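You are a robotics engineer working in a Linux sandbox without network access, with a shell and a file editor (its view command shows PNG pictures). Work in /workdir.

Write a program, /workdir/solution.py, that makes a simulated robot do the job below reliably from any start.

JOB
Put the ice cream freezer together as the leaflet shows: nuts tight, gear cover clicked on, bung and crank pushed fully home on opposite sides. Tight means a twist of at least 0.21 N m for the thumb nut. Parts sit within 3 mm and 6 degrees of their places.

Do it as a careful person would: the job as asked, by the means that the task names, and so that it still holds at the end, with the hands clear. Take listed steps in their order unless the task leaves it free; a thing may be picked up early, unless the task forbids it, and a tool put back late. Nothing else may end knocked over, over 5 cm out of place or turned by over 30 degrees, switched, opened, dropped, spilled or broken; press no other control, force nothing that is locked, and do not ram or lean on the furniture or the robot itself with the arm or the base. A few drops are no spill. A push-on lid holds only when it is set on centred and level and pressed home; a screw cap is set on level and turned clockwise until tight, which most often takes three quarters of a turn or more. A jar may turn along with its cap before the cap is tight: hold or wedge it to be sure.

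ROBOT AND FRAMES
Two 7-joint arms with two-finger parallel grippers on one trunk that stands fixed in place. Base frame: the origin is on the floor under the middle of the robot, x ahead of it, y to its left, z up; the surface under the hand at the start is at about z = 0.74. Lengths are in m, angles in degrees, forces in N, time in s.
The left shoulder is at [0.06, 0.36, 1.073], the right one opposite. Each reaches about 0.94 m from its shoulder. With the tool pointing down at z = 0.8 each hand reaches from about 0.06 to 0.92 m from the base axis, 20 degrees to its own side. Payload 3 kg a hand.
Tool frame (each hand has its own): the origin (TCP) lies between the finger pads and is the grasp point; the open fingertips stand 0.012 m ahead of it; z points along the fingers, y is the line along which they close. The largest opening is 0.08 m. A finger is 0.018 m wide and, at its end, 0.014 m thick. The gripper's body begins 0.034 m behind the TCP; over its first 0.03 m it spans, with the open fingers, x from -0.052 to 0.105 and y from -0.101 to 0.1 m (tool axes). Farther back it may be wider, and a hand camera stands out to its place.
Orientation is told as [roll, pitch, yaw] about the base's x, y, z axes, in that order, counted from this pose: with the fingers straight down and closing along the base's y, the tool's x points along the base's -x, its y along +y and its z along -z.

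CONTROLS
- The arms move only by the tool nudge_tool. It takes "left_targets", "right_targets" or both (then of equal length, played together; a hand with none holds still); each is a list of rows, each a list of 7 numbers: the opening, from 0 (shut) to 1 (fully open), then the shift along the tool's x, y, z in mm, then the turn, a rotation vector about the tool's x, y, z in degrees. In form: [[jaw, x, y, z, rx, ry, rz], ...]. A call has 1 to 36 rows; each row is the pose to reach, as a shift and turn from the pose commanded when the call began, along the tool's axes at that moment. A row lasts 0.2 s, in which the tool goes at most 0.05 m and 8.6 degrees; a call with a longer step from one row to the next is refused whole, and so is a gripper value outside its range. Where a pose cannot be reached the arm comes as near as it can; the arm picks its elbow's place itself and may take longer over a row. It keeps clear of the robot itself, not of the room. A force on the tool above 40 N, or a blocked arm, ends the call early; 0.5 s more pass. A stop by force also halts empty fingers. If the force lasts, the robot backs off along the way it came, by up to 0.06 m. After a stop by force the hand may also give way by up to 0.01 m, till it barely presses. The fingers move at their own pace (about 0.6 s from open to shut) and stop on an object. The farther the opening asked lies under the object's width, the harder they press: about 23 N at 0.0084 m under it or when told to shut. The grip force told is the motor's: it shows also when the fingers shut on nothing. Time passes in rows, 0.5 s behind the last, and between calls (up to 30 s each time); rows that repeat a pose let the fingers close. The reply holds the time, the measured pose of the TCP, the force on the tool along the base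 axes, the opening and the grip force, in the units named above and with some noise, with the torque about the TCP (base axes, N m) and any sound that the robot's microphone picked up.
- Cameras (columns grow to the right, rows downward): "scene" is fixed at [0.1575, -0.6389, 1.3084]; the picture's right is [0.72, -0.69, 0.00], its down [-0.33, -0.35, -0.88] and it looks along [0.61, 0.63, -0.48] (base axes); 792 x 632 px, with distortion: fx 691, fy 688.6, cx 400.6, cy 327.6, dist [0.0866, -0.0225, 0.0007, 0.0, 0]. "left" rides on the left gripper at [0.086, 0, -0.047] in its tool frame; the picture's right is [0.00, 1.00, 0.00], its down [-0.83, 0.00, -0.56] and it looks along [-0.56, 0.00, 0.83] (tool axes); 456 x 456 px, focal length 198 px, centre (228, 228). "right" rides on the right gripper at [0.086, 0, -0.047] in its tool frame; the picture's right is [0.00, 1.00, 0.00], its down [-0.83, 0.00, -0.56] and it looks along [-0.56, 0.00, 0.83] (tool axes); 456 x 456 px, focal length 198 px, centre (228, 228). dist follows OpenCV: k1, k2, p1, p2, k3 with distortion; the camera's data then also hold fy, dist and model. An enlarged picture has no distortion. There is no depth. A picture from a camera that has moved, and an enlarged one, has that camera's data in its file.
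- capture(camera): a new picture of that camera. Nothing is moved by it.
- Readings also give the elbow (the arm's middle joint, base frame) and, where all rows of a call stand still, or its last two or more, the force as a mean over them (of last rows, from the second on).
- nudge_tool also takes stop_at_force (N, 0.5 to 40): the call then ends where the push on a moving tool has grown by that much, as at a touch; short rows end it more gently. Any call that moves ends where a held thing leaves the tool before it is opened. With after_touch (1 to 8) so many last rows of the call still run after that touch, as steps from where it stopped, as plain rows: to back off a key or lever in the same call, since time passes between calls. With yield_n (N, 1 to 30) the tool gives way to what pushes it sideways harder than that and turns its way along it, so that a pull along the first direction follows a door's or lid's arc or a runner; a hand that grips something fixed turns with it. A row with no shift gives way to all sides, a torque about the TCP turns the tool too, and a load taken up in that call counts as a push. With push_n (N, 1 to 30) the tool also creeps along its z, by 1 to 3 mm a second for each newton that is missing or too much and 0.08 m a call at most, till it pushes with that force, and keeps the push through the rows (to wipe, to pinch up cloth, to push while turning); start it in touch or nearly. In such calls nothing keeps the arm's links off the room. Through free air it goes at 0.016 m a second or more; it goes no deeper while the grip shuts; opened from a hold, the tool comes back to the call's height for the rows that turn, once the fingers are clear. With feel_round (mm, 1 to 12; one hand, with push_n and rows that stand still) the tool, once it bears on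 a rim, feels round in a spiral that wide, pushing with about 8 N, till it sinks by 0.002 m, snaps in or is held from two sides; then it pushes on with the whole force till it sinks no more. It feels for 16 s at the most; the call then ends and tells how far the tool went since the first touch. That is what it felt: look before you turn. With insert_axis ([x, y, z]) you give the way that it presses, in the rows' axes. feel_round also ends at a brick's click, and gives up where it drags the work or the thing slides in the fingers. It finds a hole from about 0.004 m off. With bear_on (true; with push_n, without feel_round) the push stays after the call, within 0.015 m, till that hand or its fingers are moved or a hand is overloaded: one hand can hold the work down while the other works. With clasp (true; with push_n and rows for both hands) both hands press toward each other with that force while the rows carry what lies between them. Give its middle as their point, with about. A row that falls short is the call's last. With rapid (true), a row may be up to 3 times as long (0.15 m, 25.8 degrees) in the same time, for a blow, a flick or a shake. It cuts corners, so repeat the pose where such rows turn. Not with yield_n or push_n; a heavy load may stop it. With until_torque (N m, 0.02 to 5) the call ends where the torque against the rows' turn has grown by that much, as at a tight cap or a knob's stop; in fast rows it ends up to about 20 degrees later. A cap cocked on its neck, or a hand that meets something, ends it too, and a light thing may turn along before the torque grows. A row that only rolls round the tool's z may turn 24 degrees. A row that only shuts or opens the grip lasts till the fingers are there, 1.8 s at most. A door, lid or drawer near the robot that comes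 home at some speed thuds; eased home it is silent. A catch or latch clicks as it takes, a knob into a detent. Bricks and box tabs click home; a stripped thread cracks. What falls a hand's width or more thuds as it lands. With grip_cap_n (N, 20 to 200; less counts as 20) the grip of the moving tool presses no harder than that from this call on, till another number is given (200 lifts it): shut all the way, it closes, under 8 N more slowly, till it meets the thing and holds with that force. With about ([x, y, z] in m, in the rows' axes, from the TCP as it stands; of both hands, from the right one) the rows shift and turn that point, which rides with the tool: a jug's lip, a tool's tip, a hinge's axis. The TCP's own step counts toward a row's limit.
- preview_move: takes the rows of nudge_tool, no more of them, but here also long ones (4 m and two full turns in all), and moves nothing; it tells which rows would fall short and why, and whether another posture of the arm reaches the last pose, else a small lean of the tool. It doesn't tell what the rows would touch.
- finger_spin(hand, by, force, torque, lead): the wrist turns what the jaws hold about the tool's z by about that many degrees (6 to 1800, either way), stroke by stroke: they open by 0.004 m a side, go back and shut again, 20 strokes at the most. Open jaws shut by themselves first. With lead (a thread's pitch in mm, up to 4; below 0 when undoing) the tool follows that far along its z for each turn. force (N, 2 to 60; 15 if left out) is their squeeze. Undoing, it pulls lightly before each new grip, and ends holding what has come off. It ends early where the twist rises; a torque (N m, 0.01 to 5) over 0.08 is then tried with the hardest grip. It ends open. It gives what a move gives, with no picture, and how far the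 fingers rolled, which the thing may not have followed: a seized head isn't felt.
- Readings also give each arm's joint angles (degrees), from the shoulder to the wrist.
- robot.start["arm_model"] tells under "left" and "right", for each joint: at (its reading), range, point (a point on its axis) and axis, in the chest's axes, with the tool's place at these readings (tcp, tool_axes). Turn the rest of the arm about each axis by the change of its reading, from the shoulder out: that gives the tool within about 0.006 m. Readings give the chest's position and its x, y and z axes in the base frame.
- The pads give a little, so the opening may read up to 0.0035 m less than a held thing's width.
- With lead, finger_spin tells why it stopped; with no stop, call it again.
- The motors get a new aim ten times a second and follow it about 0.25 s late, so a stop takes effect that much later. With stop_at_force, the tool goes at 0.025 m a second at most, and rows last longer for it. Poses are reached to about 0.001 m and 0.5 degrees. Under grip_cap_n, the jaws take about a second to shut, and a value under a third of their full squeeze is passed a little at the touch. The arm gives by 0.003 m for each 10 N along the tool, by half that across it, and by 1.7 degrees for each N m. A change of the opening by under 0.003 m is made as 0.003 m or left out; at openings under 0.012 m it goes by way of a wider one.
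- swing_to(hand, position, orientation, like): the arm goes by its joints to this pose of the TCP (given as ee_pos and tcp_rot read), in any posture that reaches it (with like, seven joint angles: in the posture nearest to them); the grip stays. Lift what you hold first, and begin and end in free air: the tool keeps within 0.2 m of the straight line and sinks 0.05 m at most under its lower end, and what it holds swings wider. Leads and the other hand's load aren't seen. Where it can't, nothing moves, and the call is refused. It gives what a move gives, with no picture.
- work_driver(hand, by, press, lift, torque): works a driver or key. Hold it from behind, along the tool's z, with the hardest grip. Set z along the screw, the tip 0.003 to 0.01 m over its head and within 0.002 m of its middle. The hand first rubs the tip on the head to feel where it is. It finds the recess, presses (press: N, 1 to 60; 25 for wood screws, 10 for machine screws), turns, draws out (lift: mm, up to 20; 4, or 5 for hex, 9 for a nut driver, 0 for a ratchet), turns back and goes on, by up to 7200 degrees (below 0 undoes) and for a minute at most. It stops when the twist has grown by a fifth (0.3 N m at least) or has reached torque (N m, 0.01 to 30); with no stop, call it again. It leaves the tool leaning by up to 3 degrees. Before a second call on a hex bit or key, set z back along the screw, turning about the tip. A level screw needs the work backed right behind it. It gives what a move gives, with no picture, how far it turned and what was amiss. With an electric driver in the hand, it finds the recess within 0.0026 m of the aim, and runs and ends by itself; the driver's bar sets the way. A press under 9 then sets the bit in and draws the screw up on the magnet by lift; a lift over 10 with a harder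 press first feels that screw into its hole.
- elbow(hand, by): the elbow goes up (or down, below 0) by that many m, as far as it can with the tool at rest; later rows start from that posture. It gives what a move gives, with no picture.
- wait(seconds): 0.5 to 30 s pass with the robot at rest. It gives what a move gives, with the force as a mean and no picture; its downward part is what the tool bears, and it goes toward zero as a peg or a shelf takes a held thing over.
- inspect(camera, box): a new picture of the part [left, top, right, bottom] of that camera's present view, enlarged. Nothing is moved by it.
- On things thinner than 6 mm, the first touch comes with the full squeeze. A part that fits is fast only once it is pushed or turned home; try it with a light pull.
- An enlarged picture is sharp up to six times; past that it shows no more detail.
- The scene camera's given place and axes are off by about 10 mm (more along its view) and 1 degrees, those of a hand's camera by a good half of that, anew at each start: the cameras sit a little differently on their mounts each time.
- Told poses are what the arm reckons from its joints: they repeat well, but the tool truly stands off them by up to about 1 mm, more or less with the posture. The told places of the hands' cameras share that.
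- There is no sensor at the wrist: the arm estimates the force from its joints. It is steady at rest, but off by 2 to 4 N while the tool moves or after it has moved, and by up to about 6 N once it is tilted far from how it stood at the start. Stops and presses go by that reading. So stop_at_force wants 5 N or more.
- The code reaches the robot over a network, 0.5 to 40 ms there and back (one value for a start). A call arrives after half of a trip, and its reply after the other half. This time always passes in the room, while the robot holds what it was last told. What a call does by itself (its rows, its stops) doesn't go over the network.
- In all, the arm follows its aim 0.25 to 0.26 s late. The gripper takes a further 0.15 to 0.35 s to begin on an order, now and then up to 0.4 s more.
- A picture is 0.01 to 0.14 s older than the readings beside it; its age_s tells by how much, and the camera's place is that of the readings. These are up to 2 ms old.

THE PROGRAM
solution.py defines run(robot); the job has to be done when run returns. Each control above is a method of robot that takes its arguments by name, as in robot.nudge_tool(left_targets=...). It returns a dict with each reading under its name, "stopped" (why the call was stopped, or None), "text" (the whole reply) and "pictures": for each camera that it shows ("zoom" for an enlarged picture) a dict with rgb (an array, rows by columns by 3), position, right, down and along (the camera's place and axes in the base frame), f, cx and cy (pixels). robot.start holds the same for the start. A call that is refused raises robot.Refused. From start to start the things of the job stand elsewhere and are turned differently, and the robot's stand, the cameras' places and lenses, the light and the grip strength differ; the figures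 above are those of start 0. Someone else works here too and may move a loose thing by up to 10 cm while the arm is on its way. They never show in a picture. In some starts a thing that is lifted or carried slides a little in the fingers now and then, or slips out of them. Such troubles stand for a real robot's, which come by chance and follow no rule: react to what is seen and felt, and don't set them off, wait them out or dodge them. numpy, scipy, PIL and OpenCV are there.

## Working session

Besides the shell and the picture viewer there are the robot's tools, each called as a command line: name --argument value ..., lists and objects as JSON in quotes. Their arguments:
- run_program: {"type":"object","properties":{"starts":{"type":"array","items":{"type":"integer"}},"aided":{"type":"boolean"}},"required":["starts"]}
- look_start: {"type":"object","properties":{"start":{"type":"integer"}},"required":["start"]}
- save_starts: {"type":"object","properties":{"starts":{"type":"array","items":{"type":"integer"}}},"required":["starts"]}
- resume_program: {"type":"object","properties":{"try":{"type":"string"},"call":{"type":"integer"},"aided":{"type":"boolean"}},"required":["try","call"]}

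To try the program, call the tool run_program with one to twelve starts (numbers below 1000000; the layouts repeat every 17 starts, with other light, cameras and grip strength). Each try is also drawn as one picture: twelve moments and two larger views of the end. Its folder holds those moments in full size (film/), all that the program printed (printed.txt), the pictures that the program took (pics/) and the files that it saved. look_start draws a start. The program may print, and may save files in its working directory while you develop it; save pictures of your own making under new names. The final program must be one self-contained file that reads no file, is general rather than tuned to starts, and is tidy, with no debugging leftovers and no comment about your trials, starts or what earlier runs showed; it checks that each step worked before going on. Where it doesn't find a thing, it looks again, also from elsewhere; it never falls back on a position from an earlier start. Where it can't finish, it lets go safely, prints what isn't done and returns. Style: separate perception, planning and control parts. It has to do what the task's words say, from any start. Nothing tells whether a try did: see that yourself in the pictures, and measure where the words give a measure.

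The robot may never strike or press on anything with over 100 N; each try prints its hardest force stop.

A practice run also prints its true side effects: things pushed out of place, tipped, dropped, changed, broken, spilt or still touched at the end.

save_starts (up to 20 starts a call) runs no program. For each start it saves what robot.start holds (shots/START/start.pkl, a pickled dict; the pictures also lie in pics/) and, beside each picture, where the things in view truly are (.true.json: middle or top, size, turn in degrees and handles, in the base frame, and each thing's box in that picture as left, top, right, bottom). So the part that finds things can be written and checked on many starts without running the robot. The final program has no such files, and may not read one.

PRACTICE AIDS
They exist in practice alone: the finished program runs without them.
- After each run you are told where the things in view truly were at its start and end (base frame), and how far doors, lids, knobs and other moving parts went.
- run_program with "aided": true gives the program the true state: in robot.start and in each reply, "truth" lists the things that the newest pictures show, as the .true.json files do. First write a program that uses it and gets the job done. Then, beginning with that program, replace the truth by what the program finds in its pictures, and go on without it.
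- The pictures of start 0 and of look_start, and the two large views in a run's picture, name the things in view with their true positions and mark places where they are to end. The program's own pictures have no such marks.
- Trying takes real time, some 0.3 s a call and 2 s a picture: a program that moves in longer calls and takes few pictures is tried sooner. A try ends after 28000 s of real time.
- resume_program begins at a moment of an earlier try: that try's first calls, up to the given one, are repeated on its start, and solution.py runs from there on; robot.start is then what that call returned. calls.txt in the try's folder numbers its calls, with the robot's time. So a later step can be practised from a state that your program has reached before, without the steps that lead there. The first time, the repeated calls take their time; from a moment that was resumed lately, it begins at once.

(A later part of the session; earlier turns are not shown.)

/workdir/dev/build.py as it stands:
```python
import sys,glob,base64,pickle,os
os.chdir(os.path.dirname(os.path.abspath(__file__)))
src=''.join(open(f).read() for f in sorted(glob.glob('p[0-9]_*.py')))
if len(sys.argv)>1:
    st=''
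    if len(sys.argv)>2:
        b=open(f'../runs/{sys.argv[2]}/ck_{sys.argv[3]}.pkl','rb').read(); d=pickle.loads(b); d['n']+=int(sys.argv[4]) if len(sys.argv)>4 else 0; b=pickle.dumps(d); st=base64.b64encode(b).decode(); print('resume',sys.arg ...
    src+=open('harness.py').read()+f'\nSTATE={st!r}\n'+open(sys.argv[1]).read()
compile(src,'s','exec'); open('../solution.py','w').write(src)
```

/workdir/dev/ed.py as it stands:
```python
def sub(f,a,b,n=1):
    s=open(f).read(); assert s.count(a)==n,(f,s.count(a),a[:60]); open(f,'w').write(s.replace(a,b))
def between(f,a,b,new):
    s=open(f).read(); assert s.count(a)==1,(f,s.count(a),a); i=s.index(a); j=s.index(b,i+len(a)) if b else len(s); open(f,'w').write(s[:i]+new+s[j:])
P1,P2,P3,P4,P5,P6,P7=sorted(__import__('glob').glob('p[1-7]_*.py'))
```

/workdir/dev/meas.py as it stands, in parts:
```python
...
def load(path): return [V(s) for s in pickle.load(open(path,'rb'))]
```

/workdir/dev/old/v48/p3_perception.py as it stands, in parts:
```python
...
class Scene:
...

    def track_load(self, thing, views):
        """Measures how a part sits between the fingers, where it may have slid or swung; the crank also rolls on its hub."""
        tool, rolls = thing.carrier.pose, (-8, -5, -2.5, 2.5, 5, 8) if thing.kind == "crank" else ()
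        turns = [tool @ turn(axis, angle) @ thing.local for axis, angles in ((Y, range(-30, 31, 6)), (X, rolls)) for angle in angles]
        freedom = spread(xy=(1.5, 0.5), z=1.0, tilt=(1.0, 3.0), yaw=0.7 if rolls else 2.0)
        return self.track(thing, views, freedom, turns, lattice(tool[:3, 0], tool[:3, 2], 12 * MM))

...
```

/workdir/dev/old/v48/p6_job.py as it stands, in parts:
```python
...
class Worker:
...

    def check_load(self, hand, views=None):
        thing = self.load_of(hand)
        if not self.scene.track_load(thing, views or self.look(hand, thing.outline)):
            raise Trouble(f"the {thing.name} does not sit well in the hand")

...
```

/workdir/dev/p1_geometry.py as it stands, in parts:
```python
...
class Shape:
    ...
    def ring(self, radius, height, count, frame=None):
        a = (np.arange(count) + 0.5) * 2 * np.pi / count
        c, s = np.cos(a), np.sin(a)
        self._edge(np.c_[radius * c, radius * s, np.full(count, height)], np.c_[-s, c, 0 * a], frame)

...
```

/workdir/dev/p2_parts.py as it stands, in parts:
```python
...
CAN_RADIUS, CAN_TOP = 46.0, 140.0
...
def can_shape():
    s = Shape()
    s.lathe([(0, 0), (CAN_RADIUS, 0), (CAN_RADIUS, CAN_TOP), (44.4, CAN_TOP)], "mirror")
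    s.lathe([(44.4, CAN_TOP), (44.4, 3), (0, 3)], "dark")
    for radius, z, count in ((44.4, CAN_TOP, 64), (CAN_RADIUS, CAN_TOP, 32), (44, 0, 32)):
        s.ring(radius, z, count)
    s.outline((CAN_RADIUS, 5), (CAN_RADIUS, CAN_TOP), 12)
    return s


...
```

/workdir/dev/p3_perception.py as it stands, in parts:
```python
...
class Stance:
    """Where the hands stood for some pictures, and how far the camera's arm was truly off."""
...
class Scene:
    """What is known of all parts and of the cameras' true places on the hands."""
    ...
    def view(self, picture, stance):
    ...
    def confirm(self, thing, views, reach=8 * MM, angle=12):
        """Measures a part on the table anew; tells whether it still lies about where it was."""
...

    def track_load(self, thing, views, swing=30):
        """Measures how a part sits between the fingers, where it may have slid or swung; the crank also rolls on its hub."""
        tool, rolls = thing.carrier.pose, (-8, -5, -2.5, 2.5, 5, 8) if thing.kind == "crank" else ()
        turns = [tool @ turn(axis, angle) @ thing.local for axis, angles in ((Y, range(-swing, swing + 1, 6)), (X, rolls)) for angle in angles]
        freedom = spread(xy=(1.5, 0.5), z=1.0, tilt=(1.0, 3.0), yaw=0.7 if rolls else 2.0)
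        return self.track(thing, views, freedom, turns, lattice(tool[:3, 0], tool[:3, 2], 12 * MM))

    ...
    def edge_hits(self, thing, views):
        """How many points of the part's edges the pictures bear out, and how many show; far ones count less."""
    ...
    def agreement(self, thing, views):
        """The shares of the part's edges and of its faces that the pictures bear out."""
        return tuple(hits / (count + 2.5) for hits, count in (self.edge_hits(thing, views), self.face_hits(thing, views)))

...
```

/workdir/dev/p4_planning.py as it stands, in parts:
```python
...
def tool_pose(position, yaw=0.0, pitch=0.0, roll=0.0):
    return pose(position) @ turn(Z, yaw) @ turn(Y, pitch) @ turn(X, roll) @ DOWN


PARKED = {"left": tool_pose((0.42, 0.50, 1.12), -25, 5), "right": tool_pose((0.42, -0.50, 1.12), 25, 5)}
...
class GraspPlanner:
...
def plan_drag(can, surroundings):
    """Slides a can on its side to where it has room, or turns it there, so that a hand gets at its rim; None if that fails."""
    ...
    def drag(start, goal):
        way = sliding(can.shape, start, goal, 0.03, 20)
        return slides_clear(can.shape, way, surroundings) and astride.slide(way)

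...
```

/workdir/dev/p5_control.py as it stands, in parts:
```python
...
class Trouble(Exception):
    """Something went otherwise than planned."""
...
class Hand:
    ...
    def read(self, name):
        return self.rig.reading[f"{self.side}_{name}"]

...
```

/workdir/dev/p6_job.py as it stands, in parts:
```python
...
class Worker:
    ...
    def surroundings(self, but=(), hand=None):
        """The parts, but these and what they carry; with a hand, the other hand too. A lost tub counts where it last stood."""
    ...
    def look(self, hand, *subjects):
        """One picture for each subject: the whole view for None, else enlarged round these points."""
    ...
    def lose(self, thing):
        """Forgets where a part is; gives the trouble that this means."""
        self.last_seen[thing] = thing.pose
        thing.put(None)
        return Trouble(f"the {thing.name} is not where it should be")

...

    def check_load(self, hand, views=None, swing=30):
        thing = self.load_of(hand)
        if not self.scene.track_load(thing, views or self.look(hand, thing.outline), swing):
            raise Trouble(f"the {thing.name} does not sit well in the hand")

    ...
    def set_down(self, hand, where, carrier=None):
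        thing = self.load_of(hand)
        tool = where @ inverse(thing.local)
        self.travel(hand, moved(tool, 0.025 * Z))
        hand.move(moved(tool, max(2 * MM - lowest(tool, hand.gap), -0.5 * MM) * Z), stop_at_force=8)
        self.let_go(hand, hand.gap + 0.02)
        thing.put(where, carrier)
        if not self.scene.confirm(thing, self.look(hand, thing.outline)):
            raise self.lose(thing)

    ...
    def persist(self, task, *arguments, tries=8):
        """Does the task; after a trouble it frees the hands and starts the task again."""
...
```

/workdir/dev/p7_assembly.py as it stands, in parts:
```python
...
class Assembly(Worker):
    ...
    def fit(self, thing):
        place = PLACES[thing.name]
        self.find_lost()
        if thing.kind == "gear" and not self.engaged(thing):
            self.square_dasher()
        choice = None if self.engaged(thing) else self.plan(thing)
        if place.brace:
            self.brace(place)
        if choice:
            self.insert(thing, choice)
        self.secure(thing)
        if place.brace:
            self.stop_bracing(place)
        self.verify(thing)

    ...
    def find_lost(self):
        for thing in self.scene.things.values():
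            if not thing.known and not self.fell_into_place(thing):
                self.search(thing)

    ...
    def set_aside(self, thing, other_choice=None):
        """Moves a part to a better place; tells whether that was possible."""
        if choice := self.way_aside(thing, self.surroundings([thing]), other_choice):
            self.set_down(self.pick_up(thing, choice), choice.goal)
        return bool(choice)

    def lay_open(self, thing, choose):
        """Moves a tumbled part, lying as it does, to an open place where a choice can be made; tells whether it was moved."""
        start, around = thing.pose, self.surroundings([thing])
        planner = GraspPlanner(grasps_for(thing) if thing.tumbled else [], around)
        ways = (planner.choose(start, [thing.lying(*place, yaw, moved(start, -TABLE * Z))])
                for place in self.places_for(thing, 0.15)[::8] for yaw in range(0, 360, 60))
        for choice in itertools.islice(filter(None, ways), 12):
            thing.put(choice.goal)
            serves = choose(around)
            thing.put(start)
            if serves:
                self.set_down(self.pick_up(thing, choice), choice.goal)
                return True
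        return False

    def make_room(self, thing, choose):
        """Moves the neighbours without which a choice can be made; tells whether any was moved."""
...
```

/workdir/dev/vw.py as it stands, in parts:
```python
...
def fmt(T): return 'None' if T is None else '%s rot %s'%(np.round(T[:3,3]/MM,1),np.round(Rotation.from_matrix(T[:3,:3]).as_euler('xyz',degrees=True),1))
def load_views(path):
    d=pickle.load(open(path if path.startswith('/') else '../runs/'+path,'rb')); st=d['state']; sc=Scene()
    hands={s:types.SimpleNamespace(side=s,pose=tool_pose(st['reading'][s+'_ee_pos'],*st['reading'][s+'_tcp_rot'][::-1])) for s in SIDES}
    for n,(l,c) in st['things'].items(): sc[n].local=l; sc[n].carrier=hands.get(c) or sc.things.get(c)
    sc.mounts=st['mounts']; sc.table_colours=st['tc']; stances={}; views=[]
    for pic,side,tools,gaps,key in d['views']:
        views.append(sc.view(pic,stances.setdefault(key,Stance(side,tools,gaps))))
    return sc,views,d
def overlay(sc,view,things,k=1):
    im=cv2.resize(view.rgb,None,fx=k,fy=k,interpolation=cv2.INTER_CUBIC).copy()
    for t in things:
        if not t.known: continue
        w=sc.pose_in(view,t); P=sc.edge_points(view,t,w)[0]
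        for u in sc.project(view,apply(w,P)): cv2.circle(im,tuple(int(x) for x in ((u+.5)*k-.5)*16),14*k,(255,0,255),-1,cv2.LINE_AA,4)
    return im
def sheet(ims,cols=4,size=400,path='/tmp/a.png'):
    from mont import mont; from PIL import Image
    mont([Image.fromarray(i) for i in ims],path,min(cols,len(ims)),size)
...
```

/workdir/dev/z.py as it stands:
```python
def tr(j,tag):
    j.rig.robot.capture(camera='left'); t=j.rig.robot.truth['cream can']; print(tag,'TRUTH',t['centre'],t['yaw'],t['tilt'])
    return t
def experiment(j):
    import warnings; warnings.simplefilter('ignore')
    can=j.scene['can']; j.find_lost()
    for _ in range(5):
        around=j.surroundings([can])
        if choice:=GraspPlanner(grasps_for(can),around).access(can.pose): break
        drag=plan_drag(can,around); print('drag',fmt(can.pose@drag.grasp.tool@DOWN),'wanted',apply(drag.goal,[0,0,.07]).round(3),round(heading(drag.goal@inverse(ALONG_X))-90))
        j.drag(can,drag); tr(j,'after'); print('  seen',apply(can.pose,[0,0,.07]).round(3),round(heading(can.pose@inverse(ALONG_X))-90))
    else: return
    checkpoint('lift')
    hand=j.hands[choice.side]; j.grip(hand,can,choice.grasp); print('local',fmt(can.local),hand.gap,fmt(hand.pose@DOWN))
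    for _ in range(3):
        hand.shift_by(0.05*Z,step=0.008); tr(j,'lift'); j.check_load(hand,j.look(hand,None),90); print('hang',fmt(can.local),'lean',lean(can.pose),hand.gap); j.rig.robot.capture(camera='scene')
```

```bash
cd /workdir/dev; cat p1_geometry.py | sed -n 95,240p; cat harness.py; cat vw.py off.py
```

```text
    All measures given to it are in mm.
    """

    def __init__(self):
        self.boxes, self.lathes = [], []
        self.points, self.tangents, self.outlines = [], [], []

    def box(self, low, high, colour, frame=None):
        frame = np.eye(4) if frame is None else frame
        self.boxes.append((frame, np.array(low) * MM, np.array(high) * MM, colour))

    def lathe(self, profile, colour, frame=None):
        """The profile lists (radius, height) and runs out along the bottom, up, and back in."""
        frame = np.eye(4) if frame is None else frame
        self.lathes.append((frame, np.array(profile, float) * MM, colour))

    def _edge(self, points, tangents, frame):
        frame = np.eye(4) if frame is None else frame
        self.points.append(apply(frame, points * MM))
        self.tangents.append(tangents @ frame[:3, :3].T)

    def ring(self, radius, height, count, frame=None):
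        a = (np.arange(count) + 0.5) * 2 * np.pi / count
        c, s = np.cos(a), np.sin(a)
        self._edge(np.c_[radius * c, radius * s, np.full(count, height)], np.c_[-s, c, 0 * a], frame)

    def line(self, a, b, count, frame=None):
        a, b = np.array(a, float), np.array(b, float)
        share = (np.arange(count)[:, None] + 1.0) / (count + 1.0)
        self._edge(a + share * (b - a), np.tile(unit(b - a), (count, 1)), frame)

    def loop(self, corners, count, frame=None):
        for a, b in zip(corners, list(corners[1:]) + [corners[0]]):
            self.line(a, b, count, frame)

    def outline(self, low, high, count, frame=None):
        """The two contour lines of a cone between two (radius, height) pairs."""
        frame = np.eye(4) if frame is None else frame
        self.outlines.append((frame, np.array(low) * MM, np.array(high) * MM, count))

    def edges(self, eye):
        """Points and tangents of all edges as seen from the eye (in the part's frame)."""
        points, tangents = list(self.points), list(self.tangents)
        for frame, (r0, z0), (r1, z1), count in self.outlines:
            e = apply(inverse(frame), eye)
            radius_at_eye = r0 + (r1 - r0) * (e[2] - z0) / (z1 - z0)
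            if abs(radius_at_eye) >= np.hypot(e[0], e[1]):
                continue
            half = np.arccos(radius_at_eye / np.hypot(e[0], e[1]))
            share = (np.arange(count)[:, None] + 1.0) / (count + 1.0)
            for a in np.arctan2(e[1], e[0]) + np.array([half, -half]):
                ends = apply(frame, [[r * np.cos(a), r * np.sin(a), z] for r, z in ((r0, z0), (r1, z1))])
                points.append(ends[0] + share * (ends[1] - ends[0]))
                tangents.append(np.tile(unit(ends[1] - ends[0]), (count, 1)))
        return np.vstack(points), np.vstack(tangents)

    def hides(self, points, eye, slack=1.5 * MM):
        """Which of the points this shape hides from the eye."""
        hidden = np.zeros(len(points), bool)
        length = np.linalg.norm(eye - points, axis=1)
        centre, radius = self.ball()
        if np.linalg.norm(np.cross(centre - points, unit(eye - points)), axis=1).min() > radius:
            return hidden
        for frame, low, high, _ in self.boxes:
            back = inverse(frame)
            o = apply(back, points)
            d = unit(apply(back, eye) - o) + 1e-9
            t0, t1 = (low + 0.2 * MM - o) / d, (high - 0.2 * MM - o) / d
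            enter, leave = np.minimum(t0, t1).max(1), np.maximum(t0, t1).min(1)
            hidden |= (enter < leave) & (leave > slack) & (enter < length)
        for frame, profile, _ in self.lathes:
            back = inverse(frame)
            o = apply(back, points)
            d = unit(apply(back, eye) - o) + 1e-9
            for (r0, z0), (r1, z1) in zip(profile[:-1], profile[1:]):
                if abs(z1 - z0) < 1e-6:
                    t = (z0 - o[:, 2]) / d[:, 2]
                    r = np.hypot(o[:, 0] + t * d[:, 0], o[:, 1] + t * d[:, 1])
                    hidden |= (t > slack) & (t < length) & (r > min(r0, r1)) & (r < max(r0, r1))
                    continue
                slope = (r1 - r0) / (z1 - z0)
                r = r0 + slope * (o[:, 2] - z0)
                a = d[:, 0] ** 2 + d[:, 1] ** 2 - (slope * d[:, 2]) ** 2 + 1e-12
                b = o[:, 0] * d[:, 0] + o[:, 1] * d[:, 1] - r * slope * d[:, 2]
                root = b * b - a * (o[:, 0] ** 2 + o[:, 1] ** 2 - r * r)
                for sign in (-1, 1):
                    t = (-b + sign * np.sqrt(np.maximum(root, 0))) / a
                    z = o[:, 2] + t * d[:, 2]
                    hidden |= (root > 1e-7) & (t > slack) & (t < length) & (z > min(z0, z1)) & (z < max(z0, z1))
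        return hidden

    @functools.cache
    def hulls(self):
        """For each solid, points that span it."""
        found = [apply(frame, list(itertools.product(*zip(low, high)))) for frame, low, high, _ in self.boxes]
        for frame, profile, _ in self.lathes:
            found.append(apply(frame, [(r * np.cos(a), r * np.sin(a), z)
                                       for r, z in profile for a in np.arange(16) * np.pi / 8]))
        return found

    @functools.cache
    def ball(self):
        """Middle and radius of a ball round the shape."""
        points = np.vstack(self.hulls())
        centre = (points.min(0) + points.max(0)) / 2
        return centre, float(np.linalg.norm(points - centre, axis=1).max())

    @functools.cache
    def skin(self, spacing=4 * MM):
        """Points on the surface, with their normals and colours."""
        points, normals, colours = [], [], []

        def add(frame, p, n, colour):
            points.append(apply(frame, p))
            normals.append(np.broadcast_to(n, p.shape) @ frame[:3, :3].T)
            colours.extend([colour] * len(p))

        def ticks(a, b):
            count = max(1, int(np.ceil(abs(b - a) / spacing)))
            return a + (b - a) * (np.arange(count) + 0.5) / count

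        for frame, low, high, colour in self.boxes:
            for k, (side, sign) in itertools.product(range(3), ((low, -1), (high, 1))):
                axes = [[side[k]] if i == k else ticks(low[i], high[i]) for i in range(3)]
                add(frame, np.array(list(itertools.product(*axes))), sign * np.eye(3)[k], colour)
        for frame, profile, colour in self.lathes:
            for a, b in zip(profile[:-1], profile[1:]):
                along, length = unit(b - a), np.linalg.norm(b - a)
                for r, z in a + ticks(0, length)[:, None] * along:
                    w = ticks(0, 2 * np.pi * max(r, 3 * MM)) / max(r, 3 * MM)
                    c, s = np.cos(w), np.sin(w)
                    add(frame, np.c_[r * c, r * s, 0 * w + z], np.c_[along[1] * c, along[1] * s, 0 * w - along[0]], colour)
        return np.vstack(points), np.vstack(normals), np.array(colours)

    def distance(self, points):
        """Distance from the points to the shape's boxes and solid cylinders; 0 inside them."""
        best = np.full(len(points), np.inf)
        for frame, low, high, _ in self.boxes:
            p = apply(inverse(frame), points)
            best = np.minimum(best, np.linalg.norm(np.maximum(np.maximum(low - p, p - high), 0), axis=1))
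        for frame, profile, _ in self.lathes:
            p = apply(inverse(frame), points)
            out = np.maximum(np.hypot(p[:, 0], p[:, 1]) - profile[:, 0].max(), 0)
            up = np.maximum(np.maximum(profile[:, 1].min() - p[:, 2], p[:, 2] - profile[:, 1].max()), 0)
            best = np.minimum(best, np.hypot(out, up))
        return best


# ---- development harness (not part of the final program) ----
import pickle, time, base64, traceback, re
class Tap:
    def __init__(s, robot, n0): s.r=robot; s.n=n0; s.start=robot.start; s.Refused=robot.Refused; s.truth={}; s.log=open('log.txt','w'); s.clock=0
    def __getattr__(s, name):
        def f(**k):
            t=time.time()
            try: r=getattr(s.r,name)(**k)
            finally: s.n+=1
            s.clock=r.get('clock',s.clock)
            for x in r.get('truth') or []: s.truth[x['name']+(str(sum('nut' in y['name'] and y['centre'][1]>x['centre'][1] for y in r['truth'])) if 'nut' in x['name'] else '')]=x
            if name not in('inspect','capture','preview_move'):
                h=k.get('hand') or ('left' if 'left_targets' in k else 'right'); rows=k.get(h+'_targets',[])
                rest=' | '.join(l for l in r['text'].split('\n') if l and not l.startswith(('left_','right_','chest','clock','left joints allow','right joints allow','stopped')))
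                print(s.n,name,h,len(rows),np.round(rows[-1],1).tolist() if rows else '',{a:b for a,b in k.items() if 'targets' not in a},'->',r[h+'_ee_pos'],r[h+'_tcp_rot'],'F',r[h+'_contact_force'],'J',np.round(r[h+'_joint angles'][:3]).astype(int).tolist(),'gap',r[h+'_finger_gap'],round(r[h+'_grip_force']),'t',s.clock,(r['stopped'] or '').replace('; the commanded pose is now the measured one','').replace('the force on the tool changed by as much as was asked','FORCE'),rest,(lambda o:('OTHER',r[o+'_ee_pos'],r[o+'_contact_force']) if np.linalg.norm(r[o+'_contact_force'])>6 else '')('left' if h=='right' else 'right'),'%.1fs'%(time.time()-t),file=s.log,flush=True)
            return r
        return f
JOB=None; SHOTS=[]
def say(*a): print('##',f'[{JOB.rig.robot.n}]',*a,file=JOB.rig.robot.log,flush=True)
def state_of(job):
    sc=job.scene; nm=lambda c: getattr(c,'side',None) or getattr(c,'name',None)
    return dict(things={n:(t.local,nm(t.carrier)) for n,t in sc.things.items()},mounts=sc.mounts,tc=sc.table_colours,op={s:h.opening for s,h in job.hands.items()},held={s:h.held_width for s,h in job.hands.items()},
        n=job.rig.robot.n,reading={k:v for k,v in job.rig.reading.items() if k not in('pictures',)},to_do=job.to_do,seen={t.name:p for t,p in job.last_seen.items()},picked={t.name:(p,nm(c)) for t,(p,c) in job.picked_from.items()},bracing=nm(job.bracing))
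def checkpoint(name):
    pickle.dump(state_of(JOB),open(f'ck_{name}.pkl','wb')); say('checkpoint',name)
def restore(job,st):
    sc=job.scene; by=lambda c: job.hands.get(c) or sc.things.get(c)
    for n,(l,c) in st['things'].items(): sc[n].local=l; sc[n].carrier=by(c)
    sc.mounts=st['mounts']; sc.table_colours=st['tc']
    for s,h in job.hands.items(): h.opening=st['op'][s]; h.held_width=st.get('held',{}).get(s,0)
    sc['frame'].landmark='frame' not in st['to_do']; job.to_do=list(st.get('to_do',job.to_do)); job.last_seen={sc[n]:p if p.ndim==2 else pose(p) for n,p in st.get('seen',{}).items()}; job.picked_from={sc[n]:(p,by(c)) for n,(p,c) in st.get('picked',{}).items()}; job.bracing=by(st.get('bracing'))
    if 'left_ee_pos' not in job.rig.reading: job.rig.reading=st['reading']
def fmt(T): return 'None' if T is None else '%s rot %s'%(np.round(T[:3,3]/MM,1),np.round(Rotation.from_matrix(T[:3,:3]).as_euler('xyz',degrees=True),1))
def overlay(sc,view,things,k=1):
    im=cv2.resize(view.rgb,None,fx=k,fy=k,interpolation=cv2.INTER_CUBIC).copy()
    for t in things:
        if not t.known: continue
        w=sc.pose_in(view,t); P=sc.edge_points(view,t,w)[0]
        for u in sc.project(view,apply(w,P)): cv2.circle(im,tuple(int(x) for x in ((u+.5)*k-.5)*16),14*k,(255,0,255),-1,cv2.LINE_AA,4)
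    return im
NV=[0]
def dump(views,things,tag):
    for v in views:
        NV[0]+=1; im=overlay(JOB.scene,v,things); cv2.putText(im,f'{NV[0]} {tag}',(3,14),0,.5,(255,255,0),1)
        cv2.imwrite(f'v{NV[0]:03d}.jpg',im[...,::-1],[1,90])
_vi=View.__init__
def _init(s,p,st): _vi(s,p,st); s.picture=p
View.__init__=_init
def wrap_method(cls,name,before=None,after=None):
    raw=cls.__dict__[name]; static=isinstance(raw,staticmethod); f=raw.__func__ if static else raw
    def g(*a,**k):
        if before: before(*a,**k)
        r=f(*a,**k)
        if after: after(r,*a,**k)
        return r
    setattr(cls,name,staticmethod(g) if static else g)
LAST=[None]
wrap_method(Scene,'agreement',after=lambda r,*a:LAST.__setitem__(0,r))
def _shown(r,s,thing,views):
    print('#  agree',thing.name,np.round(LAST[0],2),'' if r else 'NO',getattr(thing.carrier,'side',None) or getattr(thing.carrier,'name',''),fmt(thing.local),'v%d'%(NV[0]+1),file=JOB.rig.robot.log,flush=True); dump(views[-3:],[thing],thing.name)
wrap_method(Scene,'shows',after=_shown)
def _found(r,s,thing,views,*a):
    say('find',thing.name,len(views),fmt(thing.local),np.round(s.agreement(thing,views),2) if r else '')
    if JOB.last_seen: dump(views[-2:],[thing],'find '+thing.name)
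wrap_method(Scene,'find',after=_found)
def truth(*names):
    for k,t in JOB.rig.robot.truth.items():
        if any(n in k for n in names): say('TRUTH',k,t['centre'],t['yaw'],t['tilt'],t['foot_top_z'])
def _trouble(s,*a):
    Exception.__init__(s,*a); say('TROUBLE',*a,[f'{f.name}' for f in traceback.extract_stack()[:-1] if f.name not in('g','<module>','run','experiment','build','persist')][-5:]); print(JOB.rig.robot.n,JOB.to_do[:1],*a)
Trouble.__init__=_trouble
wrap_method(Assembly,'fit',before=lambda s,t:(checkpoint(t.name.replace(' ','')+'_%d'%s.rig.robot.n)),after=lambda r,s,t:(say('DONE',t.name,fmt(t.local),'short %.1f'%(s.short(t)/MM),'clicks',s.rig.clicks),truth('tub',t.kind)))
wrap_method(Worker,'recover',before=lambda s:checkpoint('recover_%d'%s.rig.robot.n))
wrap_method(Worker,'grip',before=lambda s,h,t,g:say('grip',t.name,h.side,fmt(t.pose@g.tool)))
wrap_method(Worker,'set_down',before=lambda s,h,w,c=None:say('set_down',s.load_of(h).name,fmt(w)))
wrap_method(Worker,'let_go',before=lambda s,h,o,c=None,*a,**k:c and say('release',s.load_of(h).name,fmt(inverse(s.seat_of(s.load_of(h)))@s.load_of(h).pose)))
wrap_method(Hand,'stir',before=lambda h,w,r:say('FEEL',JOB.load_of(h).name,fmt(inverse(JOB.seat_of(JOB.load_of(h)))@JOB.load_of(h).pose)))
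wrap_method(Assembly,'holds_fast',after=lambda r,h:say('holds_fast',r))
def _ident(r,s,thing,views,place):
    say('identify',thing.name,np.round(place/MM),fmt(thing.local),'tumbled' if r and thing.tumbled else '')
    keep(f'id_{JOB.rig.robot.n}',views,thing=thing.name,place=place)
def keep(name,views,**k):
    pickle.dump(dict(state=state_of(JOB),views=[({a:b for a,b in v.picture.items()},v.stance.side,v.stance.tools,v.stance.gaps,id(v.stance)) for v in views],**k),open(f'views_{name}.pkl','wb'))
wrap_method(Scene,'identify',after=_ident)
wrap_method(Scene,'suspects',after=lambda r,s,t,v,near:(say('suspects',t.name,np.round(np.array(r)/MM).tolist(),'near',np.round(near/MM)),keep(f'su_{JOB.rig.robot.n}',v,thing=t.name,near=near)))
wrap_method(Worker,'take_over',before=lambda s,g,t,c:say('take_over',t.name,g.side,'A',fmt(c.giver.goal@c.giver.grasp.tool@DOWN),'B',fmt(c.giver.goal@c.grasp.tool@DOWN)))
def run(robot):
    global JOB
    np.set_printoptions(suppress=True,linewidth=200)
    st=pickle.loads(base64.b64decode(STATE)) if STATE else None
    JOB=Assembly(Tap(robot,st['n'] if st else 0)); t=time.time()
    if st:
        restore(JOB,st); d=[np.linalg.norm(np.subtract(JOB.rig.reading[h+'_ee_pos'],st['reading'][h+'_ee_pos'])) for h in SIDES]
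        say('replay off by',np.round(np.array(d)/MM,1))
        if max(d)>.006 and not globals().get('LOOSE'): print('DIVERGED'); return
    try: experiment(JOB); print('ALL DONE')
    except Exception as e: print('STOP',JOB.rig.robot.n,repr(e),[f'{f.name}:{f.lineno}' for f in traceback.extract_tb(e.__traceback__)][2:]); say(traceback.format_exc())
    finally:
        if not JOB.to_do or st is None: JOB.withdraw()
    say('real s',round(time.time()-t))
def go_on(j,tries=8):
    while j.to_do:
        j.rig.clicks=0; j.persist(j.fit,j.scene[j.to_do[0]],tries=tries); j.to_do.pop(0)
import sys; sys.path.insert(0,'/workdir/dev')
# offline access to saved views
exec(open('load.py').read())
import pickle,sys,types,time
np.set_printoptions(suppress=True,linewidth=200)
def fmt(T): return 'None' if T is None else '%s rot %s'%(np.round(T[:3,3]/MM,1),np.round(Rotation.from_matrix(T[:3,:3]).as_euler('xyz',degrees=True),1))
def load_views(path):
    d=pickle.load(open(path if path.startswith('/') else '../runs/'+path,'rb')); st=d['state']; sc=Scene()
    hands={s:types.SimpleNamespace(side=s,pose=tool_pose(st['reading'][s+'_ee_pos'],*st['reading'][s+'_tcp_rot'][::-1])) for s in SIDES}
    for n,(l,c) in st['things'].items(): sc[n].local=l; sc[n].carrier=hands.get(c) or sc.things.get(c)
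    sc.mounts=st['mounts']; sc.table_colours=st['tc']; stances={}; views=[]
    for pic,side,tools,gaps,key in d['views']:
        views.append(sc.view(pic,stances.setdefault(key,Stance(side,tools,gaps))))
    return sc,views,d
def overlay(sc,view,things,k=1):
    im=cv2.resize(view.rgb,None,fx=k,fy=k,interpolation=cv2.INTER_CUBIC).copy()
    for t in things:
        if not t.known: continue
        w=sc.pose_in(view,t); P=sc.edge_points(view,t,w)[0]
        for u in sc.project(view,apply(w,P)): cv2.circle(im,tuple(int(x) for x in ((u+.5)*k-.5)*16),14*k,(255,0,255),-1,cv2.LINE_AA,4)
    return im
def sheet(ims,cols=4,size=400,path='/tmp/a.png'):
    from mont import mont; from PIL import Image
    mont([Image.fromarray(i) for i in ims],path,min(cols,len(ims)),size)
def ring_map(sc,views,wheres,rs,zs):
    out=np.zeros((len(zs),len(rs))); a=np.arange(90)*2*np.pi/90; c,s=np.cos(a),np.sin(a)
    for v,w in zip(views,wheres):
        gx,gy=(cv2.Sobel(v.image,cv2.CV_32F,i,1-i,scale=1/8) for i in (1,0))
        for i,z in enumerate(zs):
            P=np.stack([rs[:,None]*c,rs[:,None]*s,0*rs[:,None]*c+z],-1)*MM; T=np.broadcast_to(np.stack([-s,c,0*a],-1),P.shape)
            uv,n=sc.normals(v,w,P.reshape(-1,3),T.reshape(-1,3)); m=uv.reshape(len(rs),90,2).astype(np.float32); n=n.reshape(len(rs),90,2)
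            X_,Y_=(cv2.remap(g,m,None,cv2.INTER_LINEAR) for g in (gx,gy))
            al=np.linalg.norm(X_*n[...,:1]+Y_*n[...,1:],axis=-1); ac=np.linalg.norm(X_*n[...,1:]-Y_*n[...,:1],axis=-1)
            out[i]+=np.sqrt(np.maximum(al-ac,0)).mean(1)/len(views)
    return out
def peaks(M,rs,zs,n=12):
    from scipy.ndimage import maximum_filter
    ii=np.argwhere((M==maximum_filter(M,size=(9,7)))); ii=sorted(ii,key=lambda p:-M[tuple(p)])[:n]
    return [(round(float(rs[j]),1),round(float(zs[i]),1),round(float(M[i,j]),2)) for i,j in ii]
exec(open('load.py').read())
import pickle,time
np.set_printoptions(suppress=True,linewidth=200)
def fmt(T): return '%s rot %s'%(np.round(T[:3,3]/MM,1),np.round(Rotation.from_matrix(T[:3,:3]).as_euler('xyz',degrees=True),1))
class R:
    Refused=Exception
def job_from(path):
    st=pickle.load(open(path,'rb')); r=R(); r.start=dict(st['reading'])
    job=(globals().get('Assembly') or Worker)(r); sc=job.scene
    for n,(l,c) in st['things'].items(): sc[n].local=l; sc[n].carrier=job.hands.get(c) or sc.things.get(c)
    sc.mounts=st['mounts']; sc.table_colours=st['tc']
    for s,h in job.hands.items(): h.opening=st['op'][s]
    sc['frame'].landmark='frame' not in st.get('to_do',['frame']); job.to_do=list(st.get('to_do',[]))
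    return job
```

```bash
cd /workdir/dev; export OMP_NUM_THREADS=1; cat ../runs/051_start97/pics/239_zoom.json; cat p5_control.py; cat t26.py; cat load.py; ls ../runs | tail -40
```

```text
{"position": [0.7206, 0.3635, 0.9321], "right": [-0.9909, -0.1342, -0.0118], "down": [-0.1296, 0.9731, -0.1903], "along": [0.0371, -0.187, -0.9817], "f": 392.2, "cx": 348.9, "cy": 388.6, "age_s": 0.047}

# ----------------------------------------------------------------------------
# Control: moves the hands and takes pictures
# ----------------------------------------------------------------------------

class Trouble(Exception):
    """Something went otherwise than planned."""


class NoRoom(Trouble):
    """No hand gets where it is wanted."""


class Rig:
    """The robot with its newest readings."""

    def __init__(self, robot):
        self.robot, self.reading = robot, robot.start
        self.hands = {side: Hand(self, side) for side in SIDES}
        self.clicks = 0

    def act(self, control, **arguments):
        """Runs a control; tells why it stopped early, if it did."""
        try:
            self.reading = getattr(self.robot, control)(**arguments)
        except self.robot.Refused as refusal:
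            raise Trouble(f"{control} was refused: {refusal}") from None
        self.clicks += sum("click" in line or "snap" in line for line in self.reading["text"].splitlines() if line.startswith("heard"))
        return self.reading["stopped"]

    def stance(self, side):
        return Stance(side, {key: hand.pose for key, hand in self.hands.items()},
                      {key: hand.gap for key, hand in self.hands.items()})

    def picture(self, side, box=None):
        if box is None:
            return self.robot.capture(camera=side)["pictures"][side]
        return self.robot.inspect(camera=side, box=[int(round(edge)) for edge in box])["pictures"]["zoom"]


class Hand:
    """One arm with its gripper."""

    def __init__(self, rig, side):
        self.rig, self.side = rig, side
        self.opening, self.held_width = FULL_GAP, 0.0

    def read(self, name):
        return self.rig.reading[f"{self.side}_{name}"]

    @property
    def pose(self):
        return tool_pose(self.read("ee_pos"), *self.read("tcp_rot")[::-1])

    @property
    def gap(self):
        return self.read("finger_gap")

    @property
    def slipped(self):
        """Whether the jaws have shut where they held something."""
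        return self.gap < self.held_width / 2

    @property
    def wound(self):
        """How far the wrist is turned about the tool's z from the middle of its range."""
        return (self.read("joint angles")[6] - ROLL_MIDDLE) * (1 if self.side == "right" else -1)

    def play(self, rows, **options):
        """Plays rows of shift (mm) and turn; tells whether a stop that was asked for ended them."""
        targets = [[self.opening / FULL_GAP, *map(float, row)] for row in rows]
        stopped = self.rig.act("nudge_tool", **{f"{self.side}_targets": targets}, **options)
        if self.slipped:
            raise Trouble(f"the load slipped out of the {self.side} hand")
        if stopped and "stop_at_force" not in options and "torque" not in stopped:
            raise Trouble(f"the {self.side} hand was stopped: {stopped}")
        return bool(stopped)

    def follow(self, poses, **options):
        while poses:
            steps = [inverse(self.pose) @ tool for tool in poses[:36]]
            steps = list(itertools.takewhile(lambda step: np.linalg.norm(rotation_of(step)) < 165, steps))
            if self.play([np.r_[step[:3, 3] / MM, rotation_of(step)] for step in steps], **options):
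                return True
            distance, angle = apart(self.pose, poses[len(steps) - 1])
            if distance > 0.015 or angle > 5:
                raise Trouble(f"the {self.side} arm fell short")
            poses = poses[len(steps):]
        return False

    def move(self, goal, step=0.02, angle=6.0, **options):
        return self.follow(sweep(self.pose, goal, step, angle), **options)

    def shift_by(self, offset, step=0.02, **options):
        return self.move(moved(self.pose, offset), step, **options)

    def raise_elbow(self):
        """Brings the elbow back up, since it wanders aside over many moves till the shoulder runs out of range."""
        if abs(self.read("joint angles")[2]) > 18:
            self.rig.act("elbow", hand=self.side, by=0.2)

    def set_jaws(self, opening):
        if (opening := min(opening, FULL_GAP)) != self.opening:
            self.opening, self.held_width = opening, 0.0
            self.play(np.zeros((2, 6)))

    def take_hold(self, width):
        """Shuts the jaws; tells whether they met something about that wide."""
        self.set_jaws(0.0)
        if max(width - 4.5 * MM, MM) < self.gap < width + 2.5 * MM:
            self.held_width = self.gap
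        return self.held_width > 0

    def roll(self, degrees, opening, step=24.0, lead=0.0, **options):
        """Sets the jaws and turns the hand about its axis, going ahead by the lead for each turn."""
        self.opening, count = opening, max(int(np.ceil(abs(degrees) / step)), 1)
        angles = np.r_[0, 0, np.arange(1, count + 1) / count * degrees]
        return self.play([(0, 0, lead / MM * angle / 360, 0, 0, angle) for angle in angles], **options)

    def stir(self, way, radius):
        """Pushes lightly along the way and circles once, so that the load drops into its hole."""
        across = radius * unit(np.cross(way, X + 2 * Y + 3 * Z))
        circle = [apply(turn(way, angle), across) for angle in range(0, 400, 24)]
        self.follow([moved(self.pose, 2.2 * MM * way + offset) for offset in [0, *circle, 0]])

    def press(self, point, way, force):
        """Presses on the point with the fingertips, along the way; tells whether the force was reached."""
        corners = FINGERTIPS @ self.pose[:3, :3].T
        touching = pose(point - max(corners, key=lambda corner: corner @ way), self.pose[:3, :3])
        self.move(moved(touching, -6 * MM * way), step=0.008)
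        stopped = self.move(moved(touching, 0.06 * way), step=1.5 * MM, stop_at_force=force)
        self.shift_by(-0.02 * way, step=0.008)
        return stopped
exec(open('vw.py').read())
import glob,ast,warnings; warnings.simplefilter('ignore')
k=int(sys.argv[1]); files=sorted(glob.glob('../runs/*/views_id_*.pkl'))[::-1][k::2]
old={l.split()[1]:l for i in (0,1) for l in open(f'/tmp/t26_{i}.txt') if l[:4] in('same','DIFF')}
for f in files:
    try: sc,views,d=load_views(f[8:])
    except Exception as e: print(f,'load',e); continue
    t=sc[d['thing']]; t.put(None); t0=time.time()
    a=sc.identify(t,views,d['place']); pa=a and (t.spot,t.pose[:3,2],sc.agreement(t,views)[0])
    s=lambda p: p and (np.round(p[0]/MM).tolist(),np.round(p[1],1).tolist(),round(float(p[2]),2))
    o=old.get(f[8:],'] False'); o=o[o.index(']')+2:].strip(); o=False if o.startswith('False') else ast.literal_eval(o[:o.index(')')+1])
    same=(not a and not o) or (a and o and np.linalg.norm(pa[0]/MM-o[0])<2.5 and pa[1]@unit(o[1])>.98)
    print('same' if same else 'DIFF',f[8:],t.name,np.round(d['place']/MM),o,s(pa),round(time.time()-t0),flush=True)
import glob,os
D='/workdir/dev'
for _f in sorted(glob.glob(D+'/p[0-9]_*.py')): exec(compile(open(_f).read(),_f,'exec'))
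044_start70
044_start71
044_start72
044_start73
044_start74
044_start75
044_start76
044_start77
044_start78
044_start79
044_start80
045_start81
045_start82
045_start83
045_start84
045_start85
045_start86
045_start87
045_start88
045_start89
045_start90
045_start91
045_start92
046_start81
047_start100
047_start101
047_start102
047_start103
047_start104
047_start93
047_start94
047_start95
047_start96
047_start97
047_start98
047_start99
048_start97
049_start97
050_start97
051_start97
```

```bash
cd /workdir/dev; export OMP_NUM_THREADS=1; cat > t34.py <<'E'
exec(open('vw.py').read())
import json; from PIL import Image
st=pickle.load(open('../runs/051_start97/ck_lift.pkl','rb'))
def mk(extra):
    sc=Scene()
    for n,(l,c) in st['things'].items(): sc[n].local=l; sc[n].carrier=sc.things.get(c)
    sc.mounts=st['mounts']; sc.table_colours=st['tc']
    if extra: sc['can'].shape.ring(*extra)
    p=json.load(open('../runs/051_start97/pics/239_zoom.json')); p['rgb']=np.array(Image.open('../runs/051_start97/pics/239_zoom.png').convert('RGB'))
    v=sc.view(p,Stance('left',{'left':tool_pose([0.7184,0.3903,0.838],97.2,45.2,-0.9),'right':PARKED['right']},{'left':.022,'right':.08}))
    return sc,v
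ims=[]
for extra in (None,(46,2,32)):
    sc,v=mk(extra); can=sc['can']; print(fmt(can.pose)); ims.append(overlay(sc,v,[can]))
    print(sc.confirm(can,[v]),sc.agreement(can,[v]),fmt(can.pose)); ims.append(overlay(sc,v,[can]))
sheet(ims,4,456)
E
python3 t34.py
```

```text
[789.2 215.4 786.3] rot [-95.4  88.9   2.5]
False (np.float64(0.44081632653061226), np.float64(0.2296918767507003)) [789.2 215.4 786.3] rot [-95.4  88.9   2.5]
[789.2 215.4 786.3] rot [-95.4  88.9   2.5]
True (np.float64(0.6937269372693727), np.float64(0.2562091503267974)) [789.1 215.8 786.3] rot [-95.4  88.9   3.6]
```

View /tmp/a.png

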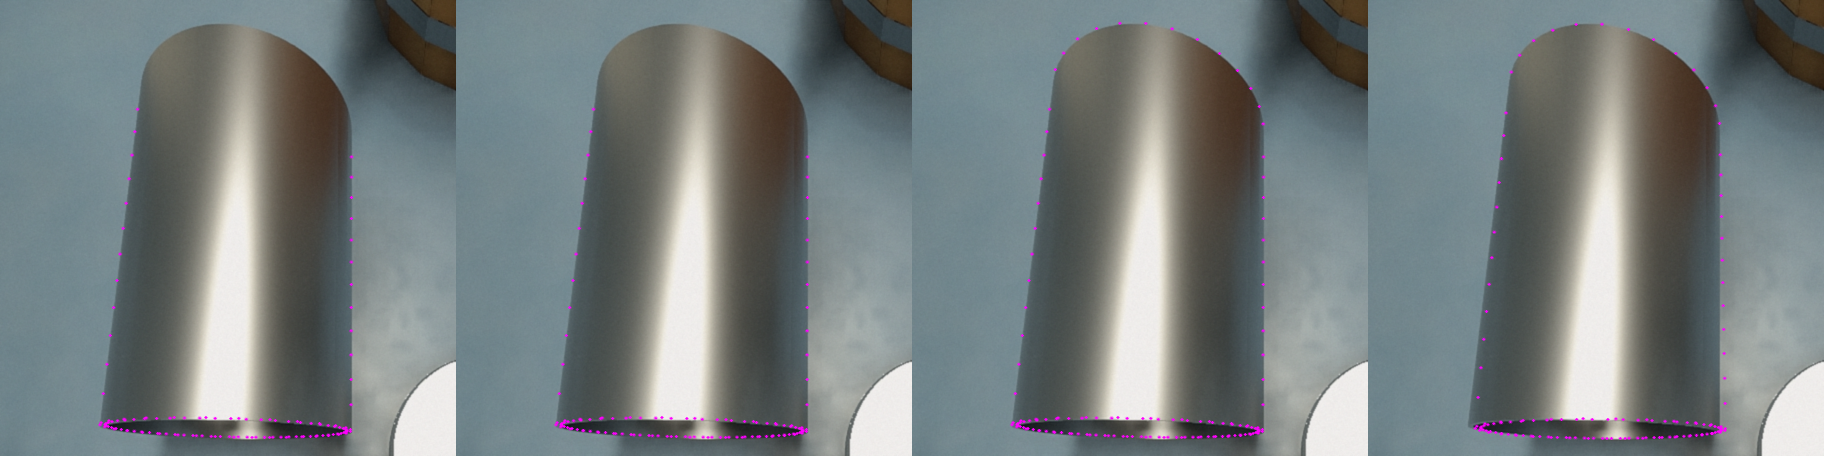

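```bash
cd /workdir/dev; export OMP_NUM_THREADS=1; cat > t35.py <<'E'
exec(open('vw.py').read())
import glob,warnings; warnings.simplefilter('ignore')
n=0
for f in sorted(glob.glob('../runs/*/views_su_*.pkl'))[::-1]:
    try: sc,views,d=load_views(f[8:])
    except Exception as e: continue
    can=sc['can']
    if not can.known or can.carrier is not None or can.tumbled: continue
    a=sc.agreement(can,views); h=sc.edge_hits(can,views)
    if h[1]<8: continue
    can.shape.ring(46,2,32); b=sc.agreement(can,views)
    print(f[8:],len(views),np.round(h,1),np.round(a,2),np.round(b,2)); n+=1
    if n>14: break
E
python3 t35.py; grep -h "agree can" ../runs/047_start*/log.txt | awk '{print $4,$5,$6,$7}' | head -70 | column -c 200
```

```text
047_start96/views_su_286.pkl 2 [40.5 66.4] [0.59 0.84] [0.62 0.84]
047_start96/views_su_114.pkl 2 [45.1 66.2] [0.66 0.87] [0.69 0.87]
047_start95/views_su_94.pkl 2 [47.9 67.5] [0.68 0.9 ] [0.72 0.9 ]
047_start95/views_su_34.pkl 2 [44.4 67.4] [0.64 0.9 ] [0.67 0.9 ]
047_start95/views_su_143.pkl 3 [61.8 92.5] [0.65 0.88] [0.68 0.88]
047_start95/views_su_135.pkl 2 [43.3 62.8] [0.66 0.87] [0.68 0.87]
047_start93/views_su_43.pkl 2 [38.2 64. ] [0.57 0.88] [0.61 0.88]
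047_start93/views_su_164.pkl 2 [40.  64.7] [0.6  0.89] [0.63 0.89]
047_start93/views_su_123.pkl 2 [38.4 64.8] [0.57 0.9 ] [0.6 0.9]
047_start104/views_su_38.pkl 2 [45.2 67.3] [0.65 0.87] [0.68 0.87]
047_start100/views_su_56.pkl 2 [49.4 66.4] [0.72 0.91] [0.74 0.91]
045_start91/views_su_39.pkl 2 [42.8 64.8] [0.64 0.9 ] [0.67 0.9 ]
045_start89/views_su_40.pkl 2 [44.2 65.8] [0.65 0.91] [0.67 0.91]
045_start86/views_su_38.pkl 2 [50.  65.2] [0.74 0.89] [0.76 0.89]
045_start85/views_su_95.pkl 2 [48.  64.5] [0.72 0.91] [0.74 0.91]bash: column: command not found
```

```bash
cd /workdir/dev; export OMP_NUM_THREADS=1; python3 - <<E
from ed import *
sub(P2,"((44.4, CAN_TOP, 64), (CAN_RADIUS, CAN_TOP, 32), (44, 0, 32))","((44.4, CAN_TOP, 64), (CAN_RADIUS, CAN_TOP, 32), (CAN_RADIUS, 2, 32), (44, 0, 32))")
E
python3 build.py z.py 047_start97 can_167
```

```text
resume 047_start97 call 167
```

resume_program --try "047_start97" --call 167 --aided true

```text
start 97: the program ran to its end; ended at 453 s after 54 calls; force stops 0; side effects: ic can is still touched; picture: runs/052_start97/film.png
truly, at the start (base frame, m): wooden freezer tub middle [0.788, 0.062, 0.839], turned -85.0 degrees; cream can middle [0.792, 0.278, 0.81], turned -82.0 degrees; dasher middle [0.877, 0.457, 0.841], turned -81.0 degrees; can lid middle [0.656, 0.347, 0.754], turned -91.0 degrees; gear frame middle [0.775, -0.149, 0.755], turned -90.0 degrees; drive gear middle [0.766, 0.49, 0.751], turned -78.0 degrees; freezer crank middle [0.672, -0.167, 0.752], turned -103.0 degrees; wooden bung middle [0.643, 0.228, 0.75], turned -100.0 degrees; gear cover middle [0.823, -0.313, 0.761], turned -12.0 degrees; thumb nut middle [0.62, 0.128, 0.747], turned -3.0 degrees; thumb nut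 middle [0.59, 0.077, 0.747], turned 32.0 degrees
truly, at the end (base frame, m): wooden freezer tub middle [0.668, 0.051, 0.84], turned -134.0 degrees; cream can middle [0.777, 0.282, 0.936], turned 8.0 degrees; dasher middle [0.877, 0.457, 0.841], turned -81.0 degrees; can lid middle [0.656, 0.347, 0.754], turned -91.0 degrees; gear frame middle [0.775, -0.149, 0.755], turned -90.0 degrees; drive gear middle [0.766, 0.49, 0.751], turned -78.0 degrees; freezer crank middle [0.672, -0.167, 0.752], turned -103.0 degrees; wooden bung middle [0.746, 0.132, 0.845], turned -134.0 degrees; gear cover middle [0.823, -0.313, 0.761], turned -12.0 degrees; thumb nut middle [0.691, -0.299, 0.747], turned 33.0 degrees; dasher block middle [0.877, 0.457, 0.751], turned -81.0 degrees
drag [876.4 190.6 824.1] rot [ -0.  -40.  -47.3] wanted [0.78  0.285 0.786] -137
after TRUTH [0.781, 0.283, 0.786] -138.0 90
  seen [0.78  0.284 0.786] -138
drag [780.4 284.2 821.1] rot [  0.    0.  -48.2] wanted [0.78  0.284 0.786] 12
after TRUTH [0.78, 0.283, 0.786] 8.0 90
  seen [0.779 0.283 0.786] 8
local [ 92.3 -45.5  96.3] rot [ 179.8  -45.  -179.8] 0.004 [726.1 340.1 790. ] rot [ 1.4 45.  98.6]
lift TRUTH [0.777, 0.282, 0.836] 8.0 90
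hang [ 92.7 -41.5  96.8] rot [-179.3  -45.  -179.6] lean 90.11259028908754 0.004
lift TRUTH [0.777, 0.282, 0.887] 8.0 90
hang [ 92.5 -41.3  96.6] rot [-179.7  -44.7 -179.4] lean 89.8649052070761 0.004
lift TRUTH [0.777, 0.282, 0.936] 8.0 90
hang [ 92.5 -41.4  97.1] rot [-179.7  -44.5 -179.5] lean 89.66865910946848 0.004
ALL DONE
```

```bash
cd /workdir/dev; export OMP_NUM_THREADS=1; python3 - <<'E'
from ed import *
sub(P7,'''        self.find_lost()
        if thing.kind == "gear"''','''        self.find_lost()
        self.stand_up(self.scene["can"])
        if thing.kind == "gear"''')
sub(P7,'''    def lay_open(self, thing, choose):''','''    def stand_up(self, can):
        """Stands the can up if it has fallen over, after dragging it to where a hand gets at its rim."""
        for _ in range(6):
            if not can.tumbled or self.set_aside(can):
                return
            if choice := plan_drag(can, self.surroundings([can])):
                self.drag(can, choice)
            elif not self.make_room(can, lambda around: plan_drag(can, around)):
                break
        self.lose(can)
        raise Trouble("the can could not be stood up")

    def lay_open(self, thing, choose):''')
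sub(P6,'''    def check_load(self, hand, views=None, swing=30):''','''    def check_load(self, hand, views=None):''')
sub(P6,'''self.look(hand, thing.outline), swing):''','''self.look(hand, thing.outline)):''')
sub(P3,'''def track_load(self, thing, views, swing=30):''','''def track_load(self, thing, views):''')
sub(P3,'''(Y, range(-swing, swing + 1, 6))''','''(Y, range(-30, 31, 6))''')
E
cat > z.py <<'E'
def experiment(j):
    import warnings; warnings.simplefilter('ignore')
    while j.to_do[0]!='lid':
        j.rig.clicks=0; j.persist(j.fit,j.scene[j.to_do[0]],tries=4); j.to_do.pop(0)
E
python3 build.py z.py 047_start97 can_167
```

```text
resume 047_start97 call 167
```

resume_program --try "047_start97" --call 167

```text
start 97: the program ran to its end; ended at 845 s after 272 calls; force stops 0; side effects: none; picture: runs/053_start97/film.png
truly, at the start (base frame, m): wooden freezer tub middle [0.788, 0.062, 0.839], turned -85.0 degrees; cream can middle [0.792, 0.278, 0.81], turned -82.0 degrees; dasher middle [0.877, 0.457, 0.841], turned -81.0 degrees; can lid middle [0.656, 0.347, 0.754], turned -91.0 degrees; gear frame middle [0.775, -0.149, 0.755], turned -90.0 degrees; drive gear middle [0.766, 0.49, 0.751], turned -78.0 degrees; freezer crank middle [0.672, -0.167, 0.752], turned -103.0 degrees; wooden bung middle [0.643, 0.228, 0.75], turned -100.0 degrees; gear cover middle [0.823, -0.313, 0.761], turned -12.0 degrees; thumb nut middle [0.62, 0.128, 0.747], turned -3.0 degrees; thumb nut middle [0.59, 0.077, 0.747], turned 32.0 degrees
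truly, at the end (base frame, m): wooden freezer tub middle [0.668, 0.051, 0.84], turned -134.0 degrees; cream can middle [0.783, 0.289, 0.786], turned 8.0 degrees; dasher middle [0.877, 0.457, 0.841], turned -81.0 degrees; can lid middle [0.656, 0.347, 0.754], turned -91.0 degrees; gear frame middle [0.775, -0.149, 0.755], turned -90.0 degrees; freezer crank middle [0.672, -0.167, 0.752], turned -103.0 degrees; wooden bung middle [0.746, 0.132, 0.845], turned -134.0 degrees; gear cover middle [0.823, -0.313, 0.761], turned -12.0 degrees; thumb nut middle [0.73, 0.399, 0.747], turned -72.0 degrees; thumb nut middle [0.691, -0.299, 0.747], turned 33.0 degrees; dasher block middle [0.877, 0.457, 0.751], turned -81.0 degrees
238 ['can'] the can is not where it should be
238 ['can'] the can could not be stood up
304 ['can'] the can is not where it should be
304 ['can'] the can could not be stood up
373 ['can'] the can is not where it should be
373 ['can'] the can could not be stood up
439 ['can'] the can is not where it should be
439 ['can'] the can could not be stood up
STOP 439 Trouble('the can could not be stood up') ['persist:2190', 'g:2785', 'fit:2321', 'stand_up:2458']
```

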